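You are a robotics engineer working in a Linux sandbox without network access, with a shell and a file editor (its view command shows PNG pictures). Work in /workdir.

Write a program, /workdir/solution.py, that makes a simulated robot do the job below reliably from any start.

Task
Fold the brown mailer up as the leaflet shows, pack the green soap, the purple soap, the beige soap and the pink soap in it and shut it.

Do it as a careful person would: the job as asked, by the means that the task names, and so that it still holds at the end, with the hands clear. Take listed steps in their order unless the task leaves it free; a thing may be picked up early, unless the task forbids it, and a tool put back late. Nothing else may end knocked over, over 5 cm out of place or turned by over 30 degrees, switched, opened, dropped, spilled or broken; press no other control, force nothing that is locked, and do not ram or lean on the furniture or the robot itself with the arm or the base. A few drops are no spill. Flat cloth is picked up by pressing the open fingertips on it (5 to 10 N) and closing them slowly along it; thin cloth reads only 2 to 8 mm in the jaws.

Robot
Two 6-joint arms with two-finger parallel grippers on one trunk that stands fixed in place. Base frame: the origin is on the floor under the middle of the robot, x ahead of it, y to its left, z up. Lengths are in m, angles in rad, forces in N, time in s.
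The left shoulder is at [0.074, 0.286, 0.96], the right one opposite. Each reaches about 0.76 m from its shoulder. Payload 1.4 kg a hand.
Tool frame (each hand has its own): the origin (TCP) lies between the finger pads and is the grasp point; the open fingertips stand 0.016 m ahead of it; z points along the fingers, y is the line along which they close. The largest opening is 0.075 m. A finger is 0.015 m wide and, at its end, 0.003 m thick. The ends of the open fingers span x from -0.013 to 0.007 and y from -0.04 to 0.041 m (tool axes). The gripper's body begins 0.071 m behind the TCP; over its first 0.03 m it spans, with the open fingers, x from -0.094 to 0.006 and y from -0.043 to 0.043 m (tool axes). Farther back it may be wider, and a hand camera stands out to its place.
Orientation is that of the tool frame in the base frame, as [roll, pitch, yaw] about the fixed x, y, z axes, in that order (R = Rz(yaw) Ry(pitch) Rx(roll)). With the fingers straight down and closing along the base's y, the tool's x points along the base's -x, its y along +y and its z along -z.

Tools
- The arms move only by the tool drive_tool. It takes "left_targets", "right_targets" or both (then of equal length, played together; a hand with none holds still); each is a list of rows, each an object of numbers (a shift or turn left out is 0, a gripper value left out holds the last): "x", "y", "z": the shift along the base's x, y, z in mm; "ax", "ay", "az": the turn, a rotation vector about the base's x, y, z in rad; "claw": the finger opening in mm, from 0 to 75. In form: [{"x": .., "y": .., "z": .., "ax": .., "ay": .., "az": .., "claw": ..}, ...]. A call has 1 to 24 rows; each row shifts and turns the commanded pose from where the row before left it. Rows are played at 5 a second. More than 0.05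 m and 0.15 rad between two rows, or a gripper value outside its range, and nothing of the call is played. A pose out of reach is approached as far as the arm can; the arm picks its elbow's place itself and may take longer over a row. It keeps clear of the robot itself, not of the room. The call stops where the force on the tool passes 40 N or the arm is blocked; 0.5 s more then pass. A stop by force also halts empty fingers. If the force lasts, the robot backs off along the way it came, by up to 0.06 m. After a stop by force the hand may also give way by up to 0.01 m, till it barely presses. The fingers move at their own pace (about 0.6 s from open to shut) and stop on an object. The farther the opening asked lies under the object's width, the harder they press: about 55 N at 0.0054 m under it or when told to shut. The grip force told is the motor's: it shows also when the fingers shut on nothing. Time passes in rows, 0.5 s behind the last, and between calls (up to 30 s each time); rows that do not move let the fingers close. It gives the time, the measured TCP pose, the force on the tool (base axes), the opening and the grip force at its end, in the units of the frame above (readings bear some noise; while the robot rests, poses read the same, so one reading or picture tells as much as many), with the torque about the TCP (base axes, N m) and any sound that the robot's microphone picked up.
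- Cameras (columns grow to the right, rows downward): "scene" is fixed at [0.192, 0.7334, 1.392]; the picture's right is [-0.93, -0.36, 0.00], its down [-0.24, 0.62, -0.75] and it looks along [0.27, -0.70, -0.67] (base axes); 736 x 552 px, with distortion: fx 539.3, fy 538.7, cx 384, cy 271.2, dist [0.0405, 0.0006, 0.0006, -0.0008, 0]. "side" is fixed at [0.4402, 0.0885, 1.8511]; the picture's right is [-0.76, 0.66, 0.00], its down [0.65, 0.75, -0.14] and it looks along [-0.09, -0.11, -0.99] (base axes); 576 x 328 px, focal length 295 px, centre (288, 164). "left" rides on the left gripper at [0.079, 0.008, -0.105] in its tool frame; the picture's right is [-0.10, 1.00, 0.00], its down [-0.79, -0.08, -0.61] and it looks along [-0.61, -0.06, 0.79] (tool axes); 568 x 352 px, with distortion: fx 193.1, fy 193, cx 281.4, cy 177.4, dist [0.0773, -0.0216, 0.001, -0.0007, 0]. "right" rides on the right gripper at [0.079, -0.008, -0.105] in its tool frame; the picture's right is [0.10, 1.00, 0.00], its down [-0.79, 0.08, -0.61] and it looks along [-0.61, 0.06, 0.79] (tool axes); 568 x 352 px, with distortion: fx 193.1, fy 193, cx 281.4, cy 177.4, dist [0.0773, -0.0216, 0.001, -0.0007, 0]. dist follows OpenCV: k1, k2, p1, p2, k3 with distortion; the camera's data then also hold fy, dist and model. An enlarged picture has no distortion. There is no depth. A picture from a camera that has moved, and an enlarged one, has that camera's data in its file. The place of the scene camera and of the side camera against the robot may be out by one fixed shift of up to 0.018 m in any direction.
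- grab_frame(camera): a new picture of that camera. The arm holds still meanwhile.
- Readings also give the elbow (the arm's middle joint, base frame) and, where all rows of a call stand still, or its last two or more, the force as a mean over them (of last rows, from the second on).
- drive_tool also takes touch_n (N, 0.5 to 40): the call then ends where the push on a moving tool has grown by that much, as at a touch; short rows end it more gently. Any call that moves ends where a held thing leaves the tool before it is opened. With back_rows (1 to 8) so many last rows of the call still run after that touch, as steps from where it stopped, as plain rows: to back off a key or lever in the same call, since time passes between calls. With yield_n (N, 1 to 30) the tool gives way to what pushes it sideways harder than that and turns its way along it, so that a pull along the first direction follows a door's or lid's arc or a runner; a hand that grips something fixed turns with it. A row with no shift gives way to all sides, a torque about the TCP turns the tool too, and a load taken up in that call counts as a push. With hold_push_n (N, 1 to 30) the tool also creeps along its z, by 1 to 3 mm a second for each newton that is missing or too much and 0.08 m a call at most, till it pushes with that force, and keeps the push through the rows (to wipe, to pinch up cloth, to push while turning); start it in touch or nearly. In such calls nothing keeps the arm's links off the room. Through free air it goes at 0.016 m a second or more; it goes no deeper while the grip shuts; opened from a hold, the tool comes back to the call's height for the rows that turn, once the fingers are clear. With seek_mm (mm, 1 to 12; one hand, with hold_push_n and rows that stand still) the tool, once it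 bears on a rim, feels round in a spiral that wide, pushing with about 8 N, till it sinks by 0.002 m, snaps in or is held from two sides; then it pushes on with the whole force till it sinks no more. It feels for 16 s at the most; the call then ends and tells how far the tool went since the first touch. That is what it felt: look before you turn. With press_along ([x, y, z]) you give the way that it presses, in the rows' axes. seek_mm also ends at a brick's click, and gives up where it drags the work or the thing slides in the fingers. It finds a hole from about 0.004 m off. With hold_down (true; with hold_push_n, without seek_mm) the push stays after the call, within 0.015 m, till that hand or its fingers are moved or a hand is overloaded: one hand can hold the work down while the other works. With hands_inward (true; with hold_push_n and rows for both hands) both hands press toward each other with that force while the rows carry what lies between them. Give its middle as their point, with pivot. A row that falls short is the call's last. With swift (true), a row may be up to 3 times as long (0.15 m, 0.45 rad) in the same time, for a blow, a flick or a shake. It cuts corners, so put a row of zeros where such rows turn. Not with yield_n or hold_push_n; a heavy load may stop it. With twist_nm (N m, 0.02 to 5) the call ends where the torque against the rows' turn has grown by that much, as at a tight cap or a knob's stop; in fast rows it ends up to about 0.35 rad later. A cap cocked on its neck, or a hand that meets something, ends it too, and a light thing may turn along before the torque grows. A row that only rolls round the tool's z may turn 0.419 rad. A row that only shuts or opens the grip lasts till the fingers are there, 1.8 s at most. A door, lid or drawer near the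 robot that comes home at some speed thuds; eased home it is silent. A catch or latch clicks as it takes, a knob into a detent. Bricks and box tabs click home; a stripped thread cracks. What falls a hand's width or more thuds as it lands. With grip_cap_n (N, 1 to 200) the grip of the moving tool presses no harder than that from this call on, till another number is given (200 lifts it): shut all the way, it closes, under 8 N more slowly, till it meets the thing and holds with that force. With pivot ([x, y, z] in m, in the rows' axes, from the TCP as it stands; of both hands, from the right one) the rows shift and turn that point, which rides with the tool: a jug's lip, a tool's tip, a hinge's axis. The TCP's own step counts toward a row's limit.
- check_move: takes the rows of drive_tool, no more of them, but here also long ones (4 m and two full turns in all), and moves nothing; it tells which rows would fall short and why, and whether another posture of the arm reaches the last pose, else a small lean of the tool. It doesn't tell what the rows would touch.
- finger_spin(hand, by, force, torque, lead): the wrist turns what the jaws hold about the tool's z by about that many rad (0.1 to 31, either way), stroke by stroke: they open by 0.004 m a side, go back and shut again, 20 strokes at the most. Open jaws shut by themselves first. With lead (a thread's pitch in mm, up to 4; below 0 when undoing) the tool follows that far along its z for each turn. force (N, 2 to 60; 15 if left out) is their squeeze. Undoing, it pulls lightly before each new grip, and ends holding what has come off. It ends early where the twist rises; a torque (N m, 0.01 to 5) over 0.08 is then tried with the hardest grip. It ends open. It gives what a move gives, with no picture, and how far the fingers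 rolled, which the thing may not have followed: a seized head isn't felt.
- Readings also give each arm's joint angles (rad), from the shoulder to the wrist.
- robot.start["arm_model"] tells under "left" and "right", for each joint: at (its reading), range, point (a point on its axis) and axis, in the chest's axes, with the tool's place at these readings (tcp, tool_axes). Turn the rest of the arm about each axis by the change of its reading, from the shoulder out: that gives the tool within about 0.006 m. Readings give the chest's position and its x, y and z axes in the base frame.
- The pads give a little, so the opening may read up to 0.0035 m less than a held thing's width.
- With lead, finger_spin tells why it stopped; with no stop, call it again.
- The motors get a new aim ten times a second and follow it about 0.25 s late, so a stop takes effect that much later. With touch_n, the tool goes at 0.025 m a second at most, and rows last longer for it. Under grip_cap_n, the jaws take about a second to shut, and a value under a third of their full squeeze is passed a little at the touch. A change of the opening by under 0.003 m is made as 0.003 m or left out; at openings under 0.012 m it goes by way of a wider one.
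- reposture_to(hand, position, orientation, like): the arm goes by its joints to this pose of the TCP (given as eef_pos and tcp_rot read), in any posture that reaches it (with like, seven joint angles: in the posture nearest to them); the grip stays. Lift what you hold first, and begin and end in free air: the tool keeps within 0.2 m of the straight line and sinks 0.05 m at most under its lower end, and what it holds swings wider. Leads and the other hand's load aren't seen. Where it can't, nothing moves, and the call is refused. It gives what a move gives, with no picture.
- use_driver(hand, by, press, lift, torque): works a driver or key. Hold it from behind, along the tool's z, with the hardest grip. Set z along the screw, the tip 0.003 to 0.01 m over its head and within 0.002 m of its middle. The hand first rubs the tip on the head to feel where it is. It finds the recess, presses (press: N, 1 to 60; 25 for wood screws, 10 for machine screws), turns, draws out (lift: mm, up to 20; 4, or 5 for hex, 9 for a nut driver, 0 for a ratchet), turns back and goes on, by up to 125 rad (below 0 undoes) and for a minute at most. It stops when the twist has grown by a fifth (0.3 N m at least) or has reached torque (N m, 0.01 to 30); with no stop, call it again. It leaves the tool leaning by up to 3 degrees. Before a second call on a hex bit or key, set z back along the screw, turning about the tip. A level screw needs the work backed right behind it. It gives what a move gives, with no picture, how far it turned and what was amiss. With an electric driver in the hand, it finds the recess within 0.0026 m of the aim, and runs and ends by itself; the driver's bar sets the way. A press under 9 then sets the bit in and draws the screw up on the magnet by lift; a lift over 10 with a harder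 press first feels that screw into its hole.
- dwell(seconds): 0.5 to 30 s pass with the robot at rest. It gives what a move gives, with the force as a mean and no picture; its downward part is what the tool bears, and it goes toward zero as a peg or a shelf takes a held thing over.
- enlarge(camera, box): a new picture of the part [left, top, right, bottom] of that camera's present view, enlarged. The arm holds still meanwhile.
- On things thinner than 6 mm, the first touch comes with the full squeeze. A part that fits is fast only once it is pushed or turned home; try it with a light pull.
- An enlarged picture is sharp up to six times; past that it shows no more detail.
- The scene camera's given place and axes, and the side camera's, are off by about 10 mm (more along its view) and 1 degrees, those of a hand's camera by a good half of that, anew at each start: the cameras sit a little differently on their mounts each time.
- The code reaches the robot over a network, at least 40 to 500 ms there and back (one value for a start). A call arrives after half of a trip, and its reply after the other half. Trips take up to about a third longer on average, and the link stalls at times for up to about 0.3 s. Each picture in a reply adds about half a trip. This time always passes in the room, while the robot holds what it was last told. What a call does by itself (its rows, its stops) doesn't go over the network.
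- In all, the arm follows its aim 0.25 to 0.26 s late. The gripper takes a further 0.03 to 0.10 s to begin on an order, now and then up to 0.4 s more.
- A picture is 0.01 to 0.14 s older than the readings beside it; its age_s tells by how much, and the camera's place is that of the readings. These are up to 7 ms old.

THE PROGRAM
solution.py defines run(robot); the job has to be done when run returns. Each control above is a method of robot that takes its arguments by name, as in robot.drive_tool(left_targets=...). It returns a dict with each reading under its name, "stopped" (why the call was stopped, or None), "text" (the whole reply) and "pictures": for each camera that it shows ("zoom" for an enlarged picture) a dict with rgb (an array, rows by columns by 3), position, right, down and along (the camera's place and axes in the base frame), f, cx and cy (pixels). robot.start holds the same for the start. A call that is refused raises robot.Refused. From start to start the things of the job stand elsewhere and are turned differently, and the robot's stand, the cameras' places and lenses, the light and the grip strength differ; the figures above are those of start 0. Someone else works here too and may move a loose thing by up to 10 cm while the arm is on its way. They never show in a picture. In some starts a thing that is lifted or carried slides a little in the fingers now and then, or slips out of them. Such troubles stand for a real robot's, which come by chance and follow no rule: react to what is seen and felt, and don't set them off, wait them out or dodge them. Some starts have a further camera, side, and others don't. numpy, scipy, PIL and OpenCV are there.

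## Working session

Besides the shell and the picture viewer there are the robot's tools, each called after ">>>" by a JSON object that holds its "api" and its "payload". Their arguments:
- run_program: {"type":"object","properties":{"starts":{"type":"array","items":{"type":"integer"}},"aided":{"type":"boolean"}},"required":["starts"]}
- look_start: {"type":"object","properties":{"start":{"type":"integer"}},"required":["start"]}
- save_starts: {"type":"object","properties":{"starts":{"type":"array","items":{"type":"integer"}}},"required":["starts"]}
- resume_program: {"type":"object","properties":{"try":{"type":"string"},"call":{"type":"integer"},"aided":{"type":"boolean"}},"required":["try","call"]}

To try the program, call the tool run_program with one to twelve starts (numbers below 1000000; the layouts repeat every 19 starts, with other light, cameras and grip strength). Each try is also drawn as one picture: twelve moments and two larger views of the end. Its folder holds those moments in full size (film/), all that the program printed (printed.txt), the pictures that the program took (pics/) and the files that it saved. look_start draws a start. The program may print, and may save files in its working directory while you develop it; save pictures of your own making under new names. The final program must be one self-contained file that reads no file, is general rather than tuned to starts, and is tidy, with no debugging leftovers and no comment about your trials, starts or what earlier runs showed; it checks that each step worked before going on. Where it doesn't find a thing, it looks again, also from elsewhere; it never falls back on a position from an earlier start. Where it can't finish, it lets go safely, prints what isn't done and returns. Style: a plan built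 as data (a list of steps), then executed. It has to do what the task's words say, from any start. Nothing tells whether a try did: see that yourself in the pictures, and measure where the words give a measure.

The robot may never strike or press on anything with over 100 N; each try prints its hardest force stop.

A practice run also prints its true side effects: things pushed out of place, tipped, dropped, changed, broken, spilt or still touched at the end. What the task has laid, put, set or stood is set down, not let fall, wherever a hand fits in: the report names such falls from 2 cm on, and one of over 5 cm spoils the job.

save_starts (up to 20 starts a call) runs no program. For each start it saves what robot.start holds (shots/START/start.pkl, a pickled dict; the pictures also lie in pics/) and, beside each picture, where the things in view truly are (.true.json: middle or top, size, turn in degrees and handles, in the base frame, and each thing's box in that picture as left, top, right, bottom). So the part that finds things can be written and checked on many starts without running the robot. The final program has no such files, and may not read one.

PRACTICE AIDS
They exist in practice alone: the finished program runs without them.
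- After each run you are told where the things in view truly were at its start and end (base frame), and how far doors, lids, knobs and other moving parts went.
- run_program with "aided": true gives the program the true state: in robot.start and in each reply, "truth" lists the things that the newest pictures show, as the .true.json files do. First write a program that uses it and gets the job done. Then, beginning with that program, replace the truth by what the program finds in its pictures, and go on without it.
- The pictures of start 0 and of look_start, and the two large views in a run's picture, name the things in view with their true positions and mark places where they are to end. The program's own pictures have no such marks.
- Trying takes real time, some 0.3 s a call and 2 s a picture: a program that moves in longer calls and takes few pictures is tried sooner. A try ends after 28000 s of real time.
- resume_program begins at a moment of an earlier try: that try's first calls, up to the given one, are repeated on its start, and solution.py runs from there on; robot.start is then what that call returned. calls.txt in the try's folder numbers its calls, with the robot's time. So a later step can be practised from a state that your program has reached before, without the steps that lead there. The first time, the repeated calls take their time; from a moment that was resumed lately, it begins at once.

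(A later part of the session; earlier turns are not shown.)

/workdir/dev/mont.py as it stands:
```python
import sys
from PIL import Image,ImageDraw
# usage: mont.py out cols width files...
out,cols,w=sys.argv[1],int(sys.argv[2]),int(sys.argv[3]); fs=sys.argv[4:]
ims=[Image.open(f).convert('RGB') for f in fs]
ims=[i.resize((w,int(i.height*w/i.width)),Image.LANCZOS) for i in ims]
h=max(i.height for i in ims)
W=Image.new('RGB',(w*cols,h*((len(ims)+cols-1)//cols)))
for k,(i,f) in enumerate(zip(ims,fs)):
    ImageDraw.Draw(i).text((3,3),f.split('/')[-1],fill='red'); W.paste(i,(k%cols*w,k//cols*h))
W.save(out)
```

```bash
cd /workdir && ls && ls dev runs && cat dev/kin.py && cat dev/drv.py
```

```text
dev
pics
runs
shots
solution.py
start0
dev:
drv.py
e1.py
e2.py
e3.py
e4.py
e5.py
e6.py
kin.py
last.sh
mk.sh
mont.py
plot.py

runs:
002_start0
003_start0
004_start5
005_start11
006_start11
006_start5
007_start11
008_start11
009_start11
010_start11
011_start11
012_start11
012_start16
012_start2
import numpy as np
from scipy.spatial.transform import Rotation as Rot

HANDS = ("left", "right")
EX, EY, EZ = np.eye(3)


def rot(vector):
    return Rot.from_rotvec(vector).as_matrix()


def rotvec(matrix):
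    return Rot.from_matrix(matrix).as_rotvec()


def unit(v):
    v = np.asarray(v, float)
    return v / np.linalg.norm(v)


def frame(R=np.eye(3), p=(0, 0, 0)):
    T = np.eye(4)
    T[:3, :3], T[:3, 3] = R, p
    return T


def inv(T):
    return frame(T[:3, :3].T, -T[:3, :3].T @ T[:3, 3])


def apply(T, points):
    return np.asarray(points) @ T[:3, :3].T + T[:3, 3]


def about(point, axis, angle):
    """The motion that turns by angle about the line through point along axis."""
    R = rot(np.asarray(axis, float) * angle)
    return frame(R, point - R @ point)


def shifted(T, d):
    return frame(T[:3, :3], T[:3, 3] + d)


def blend(A, B, t):
    return frame(rot(t * rotvec(B[:3, :3] @ A[:3, :3].T)) @ A[:3, :3], A[:3, 3] + t * (B[:3, 3] - A[:3, 3]))


def axes(z, x):
    """Tool axes with the fingers along z and the camera side as near to x as can be."""
    z = unit(z)
    x = unit(np.asarray(x, float) - np.dot(x, z) * z)
    return np.column_stack([x, np.cross(z, x), z])


SHOULDER = {"left": np.array([0.06, 0.3, 0.96]), "right": np.array([0.06, -0.3, 0.96])}
UPPER, FORE, FORE_BEND = 0.264, np.hypot(0.245, 0.06), np.arctan2(0.06, 0.245)
LIMITS = np.array([[-2.58, 2.58], [-1.536, 2.059], [0.035, 3.054], [-1.536, 1.536], [-1.536, 1.536], [-2.059, 2.059]])


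def joints(hand, T):
    """Joint angles (elbow up) for tool poses T[..., 4, 4], and their least margin to a limit in rad."""
    x, z = T[..., :3, 0], T[..., :3, 2]
    w = T[..., :3, 3] - 0.044 * x - 0.1663 * z - SHOULDER[hand]
    q1 = np.arctan2(w[..., 1], w[..., 0])
    c, s = np.cos(q1), np.sin(q1)
    zr, zt = z[..., 0] * c + z[..., 1] * s, z[..., 1] * c - z[..., 0] * s
    xr, xt = x[..., 0] * c + x[..., 1] * s, x[..., 1] * c - x[..., 0] * s
    pitch, q5 = np.arctan2(-zr, -z[..., 2]), np.arcsin(np.clip(zt, -1, 1))
    r = np.hypot(w[..., 0], w[..., 1]) + 0.074 * np.sin(pitch) - 0.02
    h = w[..., 2] + 0.074 * np.cos(pitch)
    d = np.hypot(r, h)
    bend = np.arccos(np.clip((d * d - UPPER ** 2 - FORE ** 2) / (2 * UPPER * FORE), -1, 1))
    q2 = np.arctan2(r, h) - np.arctan2(FORE * np.sin(bend), UPPER + FORE * np.cos(bend))
    q3 = bend + FORE_BEND
    q4 = pitch + np.pi - q2 - q3
    back = -xr * np.cos(pitch) + x[..., 2] * np.sin(pitch)
    q6 = np.arctan2(xt / np.cos(q5), back)
    q = np.stack([q1, q2, q3, q4, q5, q6], -1)
    margin = np.minimum(q - LIMITS[:, 0], LIMITS[:, 1] - q).min(-1)
    return q, np.minimum(margin, (UPPER + FORE - 0.004 - d) * 10)


def chain(hand, q):
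    """Tool pose for joint angles q, with a point on each joint's axis and those axes."""
    R1 = rot(EZ * q[0])
    side = R1 @ EY
    p2 = SHOULDER[hand] + R1 @ EX * 0.02
    p3 = p2 + R1 @ rot(EY * q[1]) @ EZ * UPPER
    p4 = p3 + R1 @ rot(EY * (q[1] + q[2] - FORE_BEND)) @ EZ * FORE
    R4 = R1 @ rot(EY * (q[1] + q[2] + q[3] - np.pi))
    p5 = p4 - R4 @ EZ * 0.074
    R = R4 @ rot(EX * q[4]) @ np.diag([-1.0, 1, -1]) @ rot(EZ * q[5])
    T = frame(R, p5 + R @ [0.044, 0, 0.1663])
    return T, np.array([SHOULDER[hand], p2, p3, p4, p5, p5]), np.array([EZ, side, side, side, R4 @ EX, R[:, 2]])


def jacobian(hand, q):
    T, points, ways = chain(hand, q)
    return np.vstack([np.cross(ways, T[:3, 3] - points).T, ways.T])
import pickle
from PIL import Image
KP=np.array([80,80,80,10,10,10.]); LAG=np.array([0.007,0.019,0.018,0.021,0.015,0.014]); SAG=np.array([0,0,0,0,0,0.])
rad=np.radians
class Rig:
    def __init__(s,robot):
        s.robot=robot; s.r=robot.start; s.n=0; s.truth=s.r.get('truth'); s.cams={k:v for k,v in s.r['pictures'].items() if k in('scene','side')}
        s.cmd={h:s.read(h) for h in HANDS}; s.aim=dict(s.cmd); s.F={h:np.zeros(3) for h in HANDS}; s.sg={h:np.zeros(6) for h in HANDS}
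        s.last=[]
    def read(s,h):
        return frame(Rot.from_euler('xyz',s.r[h+'_tcp_rot']).as_matrix(),s.r[h+'_eef_pos'])
    def force(s,h):
        q=joints(h,s.read(h))[0]; tau=(joints(h,s.cmd[h])[0]-q)*KP; J=jacobian(h,q); J=J[:3]+np.cross(J[3:].T,s.read(h)[:3,2]*0.016).T
        w=1/(LAG*KP); return np.linalg.lstsq(J.T*w[:,None],tau*w,rcond=None)[0]
    def note(s,tag=''):
        r=s.r
        if 'truth' in r: s.truth=r['truth']
        o=f"[{tag}] t={r['time']}"
        for h in s.last:
            T=s.read(h); e=(T[:3,3]-s.aim[h][:3,3])*1000; a=np.degrees(rotvec(T[:3,:3]@s.aim[h][:3,:3].T))
            o+=f" {h[0]}: e{np.round(e,1)} a{np.round(a,1)} F{np.round(s.force(h),1)} w{r[h+'_gripper_width']*1000:.1f}"
        for k,v in r.items():
            if k=='stopped' and v: o+=f' STOP {v}'
            elif 'reach' in k or 'sound' in k or 'hear' in k or 'short' in k or 'micro' in k: o+=f' {k}:{v}'
        print(o,s.angles())
    def jump(s,h,T):
        s.r=s.robot.reposture_to(hand=h,position=T[:3,3].tolist(),orientation=Rot.from_matrix(T[:3,:3]).as_euler('xyz').tolist())
        s.cmd[h]=T.copy(); s.aim[h]=T.copy(); s.F[h]=np.zeros(3); s.last=[h]; s.note('jump')
    def send(s,seq,claw={},opts={}):
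        N=len(next(iter(seq.values())))
        out={h:[] for h in seq}; cur={h:s.cmd[h] for h in seq}
        for i in range(N):
            n=max(max(np.linalg.norm(p[i][:3,3]-cur[h][:3,3])/0.049,np.linalg.norm(rotvec(p[i][:3,:3]@cur[h][:3,:3].T))/0.148) for h,p in seq.items())
            n=max(1,int(np.ceil(n)))
            for h,p in seq.items():
                out[h]+=[(blend(cur[h],p[i],(k+1)/n),i) for k in range(n)]; cur[h]=p[i]
        for a in range(0,len(out[h]),24):
            kw={}
            for h in seq:
                rows=[]
                for T,i in out[h][a:a+24]:
                    d=(T[:3,3]-s.cmd[h][:3,3])*1000; w=rotvec(T[:3,:3]@s.cmd[h][:3,:3].T); s.cmd[h]=T
                    row=dict(zip(('x','y','z','ax','ay','az'),map(float,[*d,*w])))
                    if h in claw: row['claw']=float(claw[h])
                    rows.append(row)
                kw[h+'_targets']=rows
            s.r=s.robot.drive_tool(**kw,**opts)
            if s.r['stopped']: break
    def ff(s,h,q,F):
        J=jacobian(h,q); z=chain(h,q)[0][:3,2]
        return J.T@np.r_[F,np.cross(z*0.016,F)]/KP
    def go(s,tag='',speed=0.02,turn=0.1,claw={},rest=1,opts={},F={},fix=0,**paths):
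        paths={h:(p if isinstance(p,list) else [p]) for h,p in paths.items()}
        cur={h:s.aim[h] for h in paths}; seq={h:[] for h in paths}
        for i in range(len(next(iter(paths.values())))):
            n=max(max(np.linalg.norm(p[i][:3,3]-cur[h][:3,3])/speed,np.linalg.norm(rotvec(p[i][:3,:3]@cur[h][:3,:3].T))/turn) for h,p in paths.items())
            n=max(1,int(np.ceil(n-1e-6)),3 if F and i==0 else 0)
            for h,p in paths.items():
                seq[h]+=[blend(cur[h],p[i],(k+1)/n) for k in range(n)]; cur[h]=p[i]
        cm={}
        for h in paths:
            qh=joints(h,s.read(h))[0]; sg=s.sg[h].copy(); cm[h]=[]; F1=np.array(F.get(h,s.F[h]),float)
            for i,T in enumerate(seq[h]):
                q,m=joints(h,T)
                if m<0: print('  LIMIT',h,np.round(q,2),m)
                d=q-qh; mv=np.abs(d)>0.002; sg=np.where(mv,np.sign(d),sg); qh=np.where(d*sg>0,q,qh)
                Fi=s.F[h]+(F1-s.F[h])*min(1,(i+1)/3)
                cm[h].append(chain(h,q+LAG*sg+s.ff(h,q,Fi))[0])
            cm[h]+=[cm[h][-1]]*rest
            s.sg[h]=sg; s.aim[h]=cur[h]; s.F[h]=F1
        s.last=list(paths)
        s.send(cm,claw,opts)
        for k in range(fix):
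            cm={}
            for h in paths:
                q=joints(h,s.aim[h])[0]; qm=joints(h,s.read(h))[0]; d=q-qm; c=joints(h,s.cmd[h])[0]
                if np.linalg.norm(s.read(h)[:3,3]-s.aim[h][:3,3])<0.0012: continue
                same=d*s.sg[h]>0
                c=np.where(np.abs(d)<0.002,qm+0.5*(c-qm),np.where(same,np.where(np.abs(c-qm)>0.7*LAG,c+d,q+LAG*np.sign(d)),q+LAG*np.sign(d)))
                s.sg[h]=np.where(np.abs(d)<0.002,s.sg[h],np.sign(d)); cm[h]=[chain(h,c)[0]]*2
            if not cm: break
            s.send(cm)
        s.note(tag)
        return s.r
    def keep(s,tag,cam,p,r):
        s.n+=1; name=f'{s.n:03d}_{tag}_{cam}'
        Image.fromarray(p['rgb']).save(name+'.png')
        pickle.dump(dict(pic={k:v for k,v in p.items() if k!='rgb'},r={k:v for k,v in s.r.items() if k not in('pictures','arm_model')},truth=r.get('truth'),cmd=dict(s.cmd)),open(name+'.pkl','wb'))
        s.truth=r.get('truth')
        return p
    def shot(s,tag,cam):
        r=s.robot.grab_frame(camera=cam); return s.keep(tag,cam,r['pictures'][cam],r)
    def zoom(s,tag,cam,p,half):
        if cam not in s.cams: s.cams[cam]=s.shot('full',cam)
        c=s.cams[cam]
        d=np.array(p)-c['position']; z=d@c['along']; u=c['cx']+c['f']*d@c['right']/z; v=c['cy']+c['f']*d@c['down']/z
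        H,W=c['rgb'].shape[:2]; h=half*c['f']/z; w=h*W/H
        r=s.robot.enlarge(camera=cam,box=[int(max(0,u-w)),int(max(0,v-h)),int(min(W,u+w)),int(min(H,v+h))])
        return s.keep(tag,cam,r['pictures']['zoom'],r)
    def angles(s):
        if not s.truth: return ''
        return ' '.join(['%s=%d'%(''.join(w[0] for w in t['name'][13:].split()),t['now']) for t in sorted(s.truth,key=lambda t:t['name']) if 'now' in t and abs(t['now'])>0.5]+[f"{t['centre']} {t['yaw']} {t['tilt']}" for t in s.truth if t['name']=='brown mailer'])
def mailer(truth):
    m=[t for t in truth if t['name']=='brown mailer'][0]
    return frame(rot(EZ*np.radians(m['yaw'])),m['centre'])
def tipat(M,p,R,tip=(0,0,0.016)):
    return M@frame(R,np.array(p)/1e3-R@np.array(tip))
```

View /workdir/start0/pics/000_scene.png

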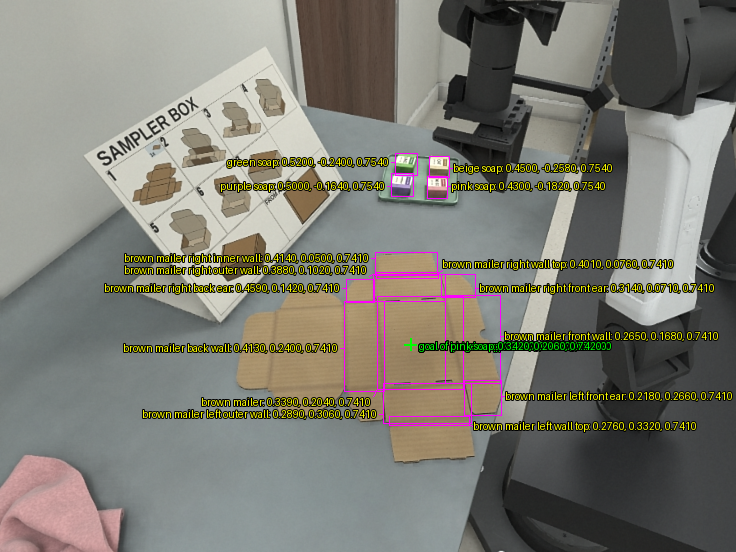

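```bash
cd /workdir && cat dev/e4.py; echo ------; cat dev/e5.py; echo ------; cat dev/e6.py; cat dev/last.sh; cat dev/mk.sh; ls runs/003_start0 runs/002_start0 | head -80
```

```text
def run(robot):
    g=Rig(robot); out=[]
    D=axes(-EZ,-EX)
    for h,p in(('left',[0.33,0.47,0.756]),('right',[0.3,-0.1,0.756])):
        T=frame(D,p); g.jump(h,shifted(T,[0,0,0.05])); g.go(claw={h:0},rest=2,**{h:T})
        for d in [(0,0,-20),(0,0,-35),(0,0,-50),(20,0,-50),(40,0,-50),(-20,0,-50),(-40,0,-50),(0,20,-50),(0,35,-50),(0,-20,-50),(0,-35,-50),(0,0,-30),(0,0,30)]:
            r=g.go(str(d),rest=4,speed=0.01,**{h:shifted(T,np.array(d)/1e3)})
            qc=joints(h,g.cmd[h])[0]; qm=joints(h,g.read(h))[0]
            print('     e',np.round(qc-qm,3),'tau',np.round(-jacobian(h,qm).T@np.r_[r[h+'_mean force'],r[h+'_ft_torque']],2),r[h+'_ft_torque'])
------
def run(robot):
    g=Rig(robot); M=mailer(robot.start['truth']); m=M[:3,:3]
    RL=rot(EY*rad(35))@axes(-EZ,-EY)
    L=lambda x,y,z:tipat(M,[x,y,z],RL)
    g.jump('left',tipat(M,[-50,-125,100],axes(-EZ,-EX)))
    g.jump('right',L(60,30,100))
    g.go(right=L(60,30,10),claw=dict(right=0),fix=2)
    g.go('hold',right=L(60,30,0),F=dict(right=[0,0,-12]))
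    D=axes(-EZ,-EX)
    def Rr(y,z,t=0): return tipat(M,[-50,y,z],rot(EX*rad(t))@D)
    def arc(a,r=52,off=2,t=0): return Rr(-56.2-r*np.cos(rad(a))-off*np.sin(rad(a)),r*np.sin(rad(a))-off*np.cos(rad(a)),t)
    def ang(): return [t['now'] for t in g.truth if t['name']=='brown mailer front wall'][0]
    g.go(left=Rr(-120,10),claw=dict(left=0),fix=2)
    g.go('down',left=Rr(-120,-1),F=dict(left=[0,0,-3]),speed=0.005)
    g.go('in',left=Rr(-109,-1),F=dict(left=m@[0,5,-2]),speed=0.005)
    g.shot('c','left')
    g.go('up',left=Rr(-109,6),F=dict(left=m@[0,4,0.5]),speed=0.003)
    g.go('up',left=arc(20,53,0),F=dict(left=m@[0,3,0.5]),speed=0.003)
    g.go('up',left=arc(30,53,0),F=dict(left=m@[0,2,0.5]),speed=0.003)
    g.shot('d','left')
    g.go('up',left=arc(40,53,0),F=dict(left=m@[0,1,0]),speed=0.003)
    g.go('back',left=Rr(-125,35),F=dict(left=m@[0,0,0]),speed=0.01)
    g.shot('e','left')
    for a in (60,90,120,150):
        a0=ang()
        g.go('pre',left=Rr(-125,5,25),speed=0.01)
        g.go('arc',left=[arc(b,42,4,25-min(b,90)*0.15) for b in np.arange(max(a0,10),a+1,10)]+[arc(a,42,4,25-min(a,90)*0.15)],speed=0.01,fix=1)
        g.shot('f','left')
        g.go('rel',left=[arc(b,42,4,25-min(b,90)*0.15) for b in np.arange(a,10,-10)],speed=0.01)
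        g.r=robot.dwell(seconds=5); g.note('dwell')
    g.r=robot.dwell(seconds=30); g.note('dwell')
    g.r=robot.dwell(seconds=30); g.note('dwell')
------
def run(robot):
    g=Rig(robot); M=mailer(robot.start['truth']); rng=np.random.default_rng(1)
    g.note=lambda t=None:None
    D=axes(-EZ,-EX)
    park={'left':frame(D,[0.33,0.42,0.93]),'right':frame(D,[0.33,-0.42,0.93])}
    for h in HANDS: g.jump(h,park[h])
    for h in HANDS:
        g.jump(h,frame(rot(-EY*0.3)@D,[0.40,0.1,0.84]) if h=='left' else frame(rot(-EY*0.3)@D,[0.40,0.0,0.84]))
        for w in (75,50,25,0):
            g.go(claw={h:w},rest=4,**{h:g.aim[h]}); g.shot(f'w{w}',h)
        for i in range(16):
            while 1:
                R=rot(np.r_[rng.uniform(-1,1,2)*0.6,0])@rot(EZ*rng.uniform(-1.6,1.6))@D
                p=np.array([rng.uniform(-.15,.15),rng.uniform(-.08,.15),rng.uniform(.03,.1)]) if i<13 else np.array([rng.uniform(-.06,.08),rng.uniform(-.04,.04),0.03])
                T=frame(R,apply(M,p)-R@[0,0,0.016]); cam=apply(T,[.079,0,-.105])
                if all(joints(h,blend(g.aim[h],T,t))[1]>0.12 for t in np.linspace(0.1,1,10)) and cam[2]>0.81 and cam[0]>0.22 and apply(T,[-0.09,0,-0.05])[2]>0.795 and np.dot(apply(M,[0,0.03,0])-cam,T[:3,:3]@[-.6,0,.8])>0.1: break
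            g.go(**{h:T},speed=0.04,turn=0.13,rest=2); g.shot('free',h)
            if i>=13:
                T0=shifted(T,[0,0,-0.03])
                for f in (3,10,20,3):
                    g.go(**{h:T0},F={h:[0,0,-f]},rest=3); g.shot(f'press{f}',h)
                g.go(**{h:T},F={h:[0,0,0]})
        g.go(**{h:shifted(g.aim[h],[0,0,0.08])})
        g.jump(h,park[h])
#!/bin/bash
rm -f /tmp/m.png; cd /workdir; d=$(ls -d runs/* | tail -1); echo $d; cut -c1-${W:-220} $d/printed.txt | tail -${T:-200}
[ -n "$1" ] && (cd $d; python3 ../../dev/mont.py /tmp/m.png ${C:-4} ${P:-500} $(ls $@))
exit 0
#!/bin/bash
cd /workdir; cat dev/kin.py dev/drv.py "$@" > solution.py; python3 -c "import ast;ast.parse(open('solution.py').read())"
runs/002_start0:
calls.txt
film
film.png
pics
printed.txt
solution.py
z0.png
z1.png
z2.png
z3.png
z4.png
z5.png
z6.png

runs/003_start0:
a_scene.png
a_side.png
b_scene.png
b_side.png
c_scene.png
c_side.png
calls.txt
d_scene.png
d_side.png
e_scene.png
e_side.png
film
film.png
log.pkl
pics
printed.txt
solution.py
```

View /tmp/m.png

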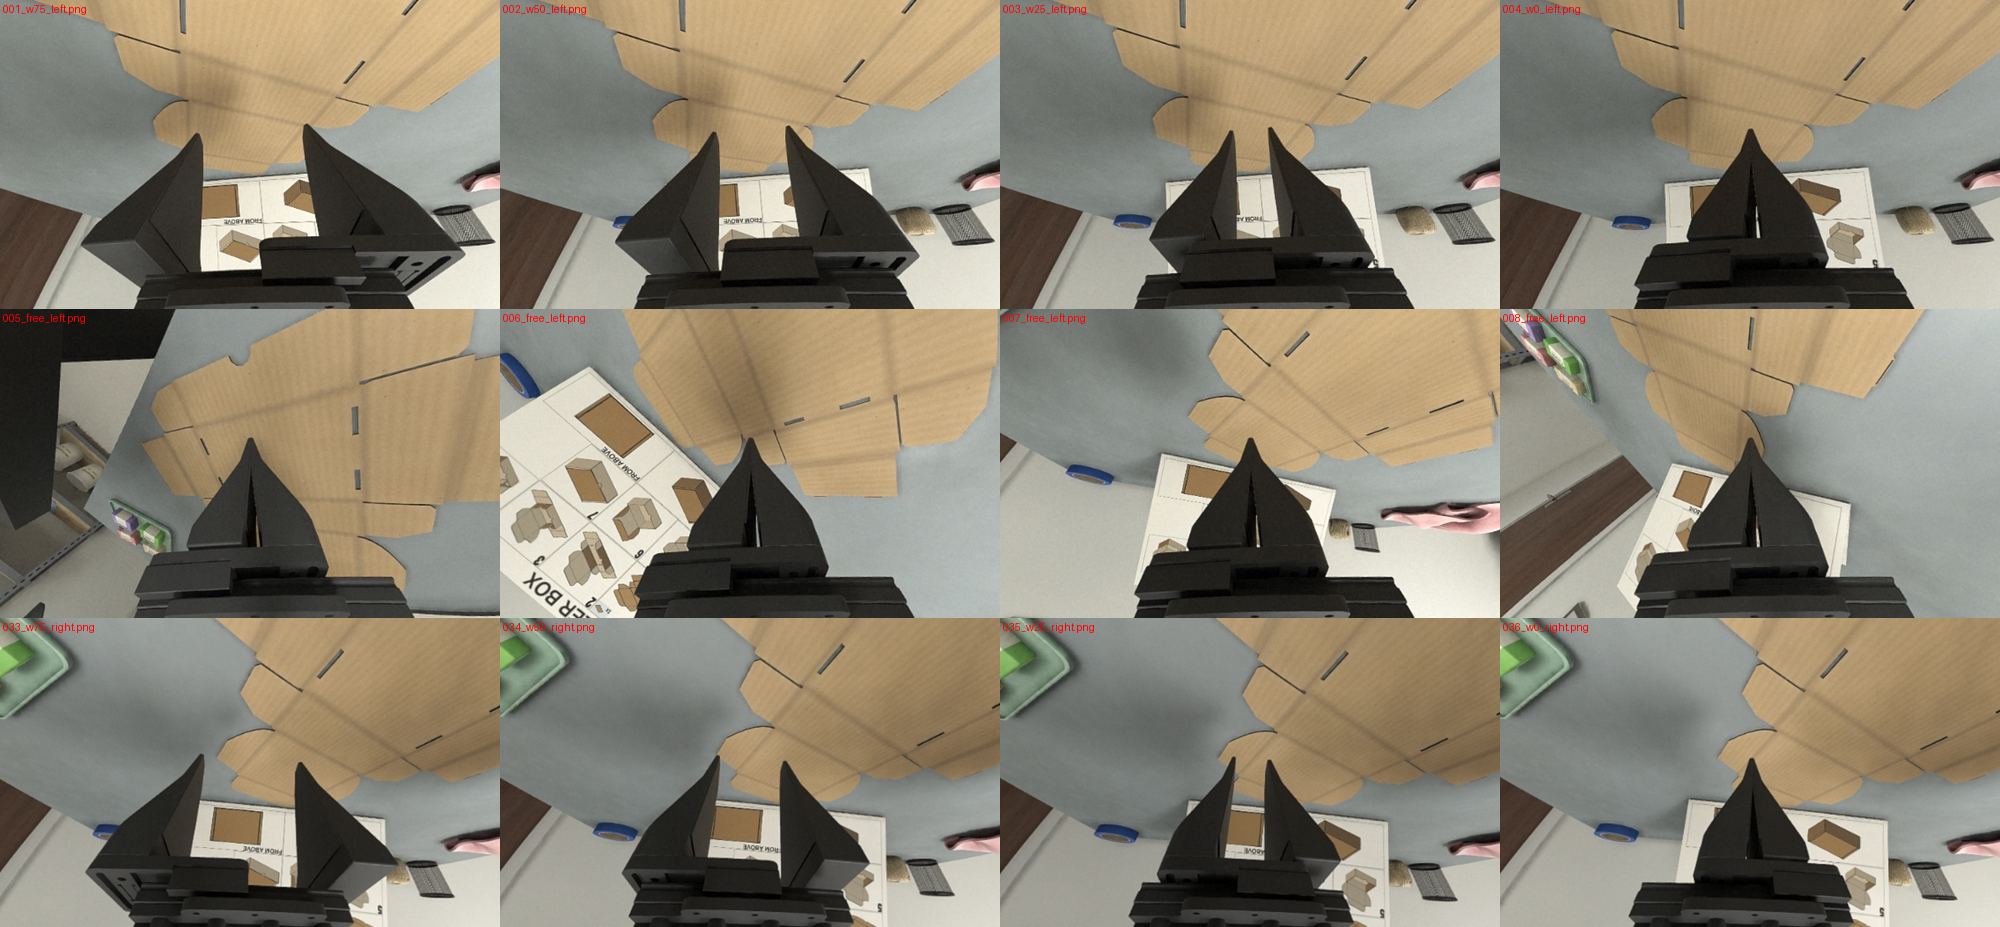

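```bash
cd /workdir && python3 dev/mont.py /tmp/m.png 3 660 runs/002_start0/z[0-5].png; python3 -c "
import json
for t in json.load(open('shots/11/pics/'+sorted(f for f in __import__('os').listdir('shots/11/pics') if 'scene.true' in f)[0])): print(t)
" | cut -c1-420 | head -30
```

```text
time_s
things
```

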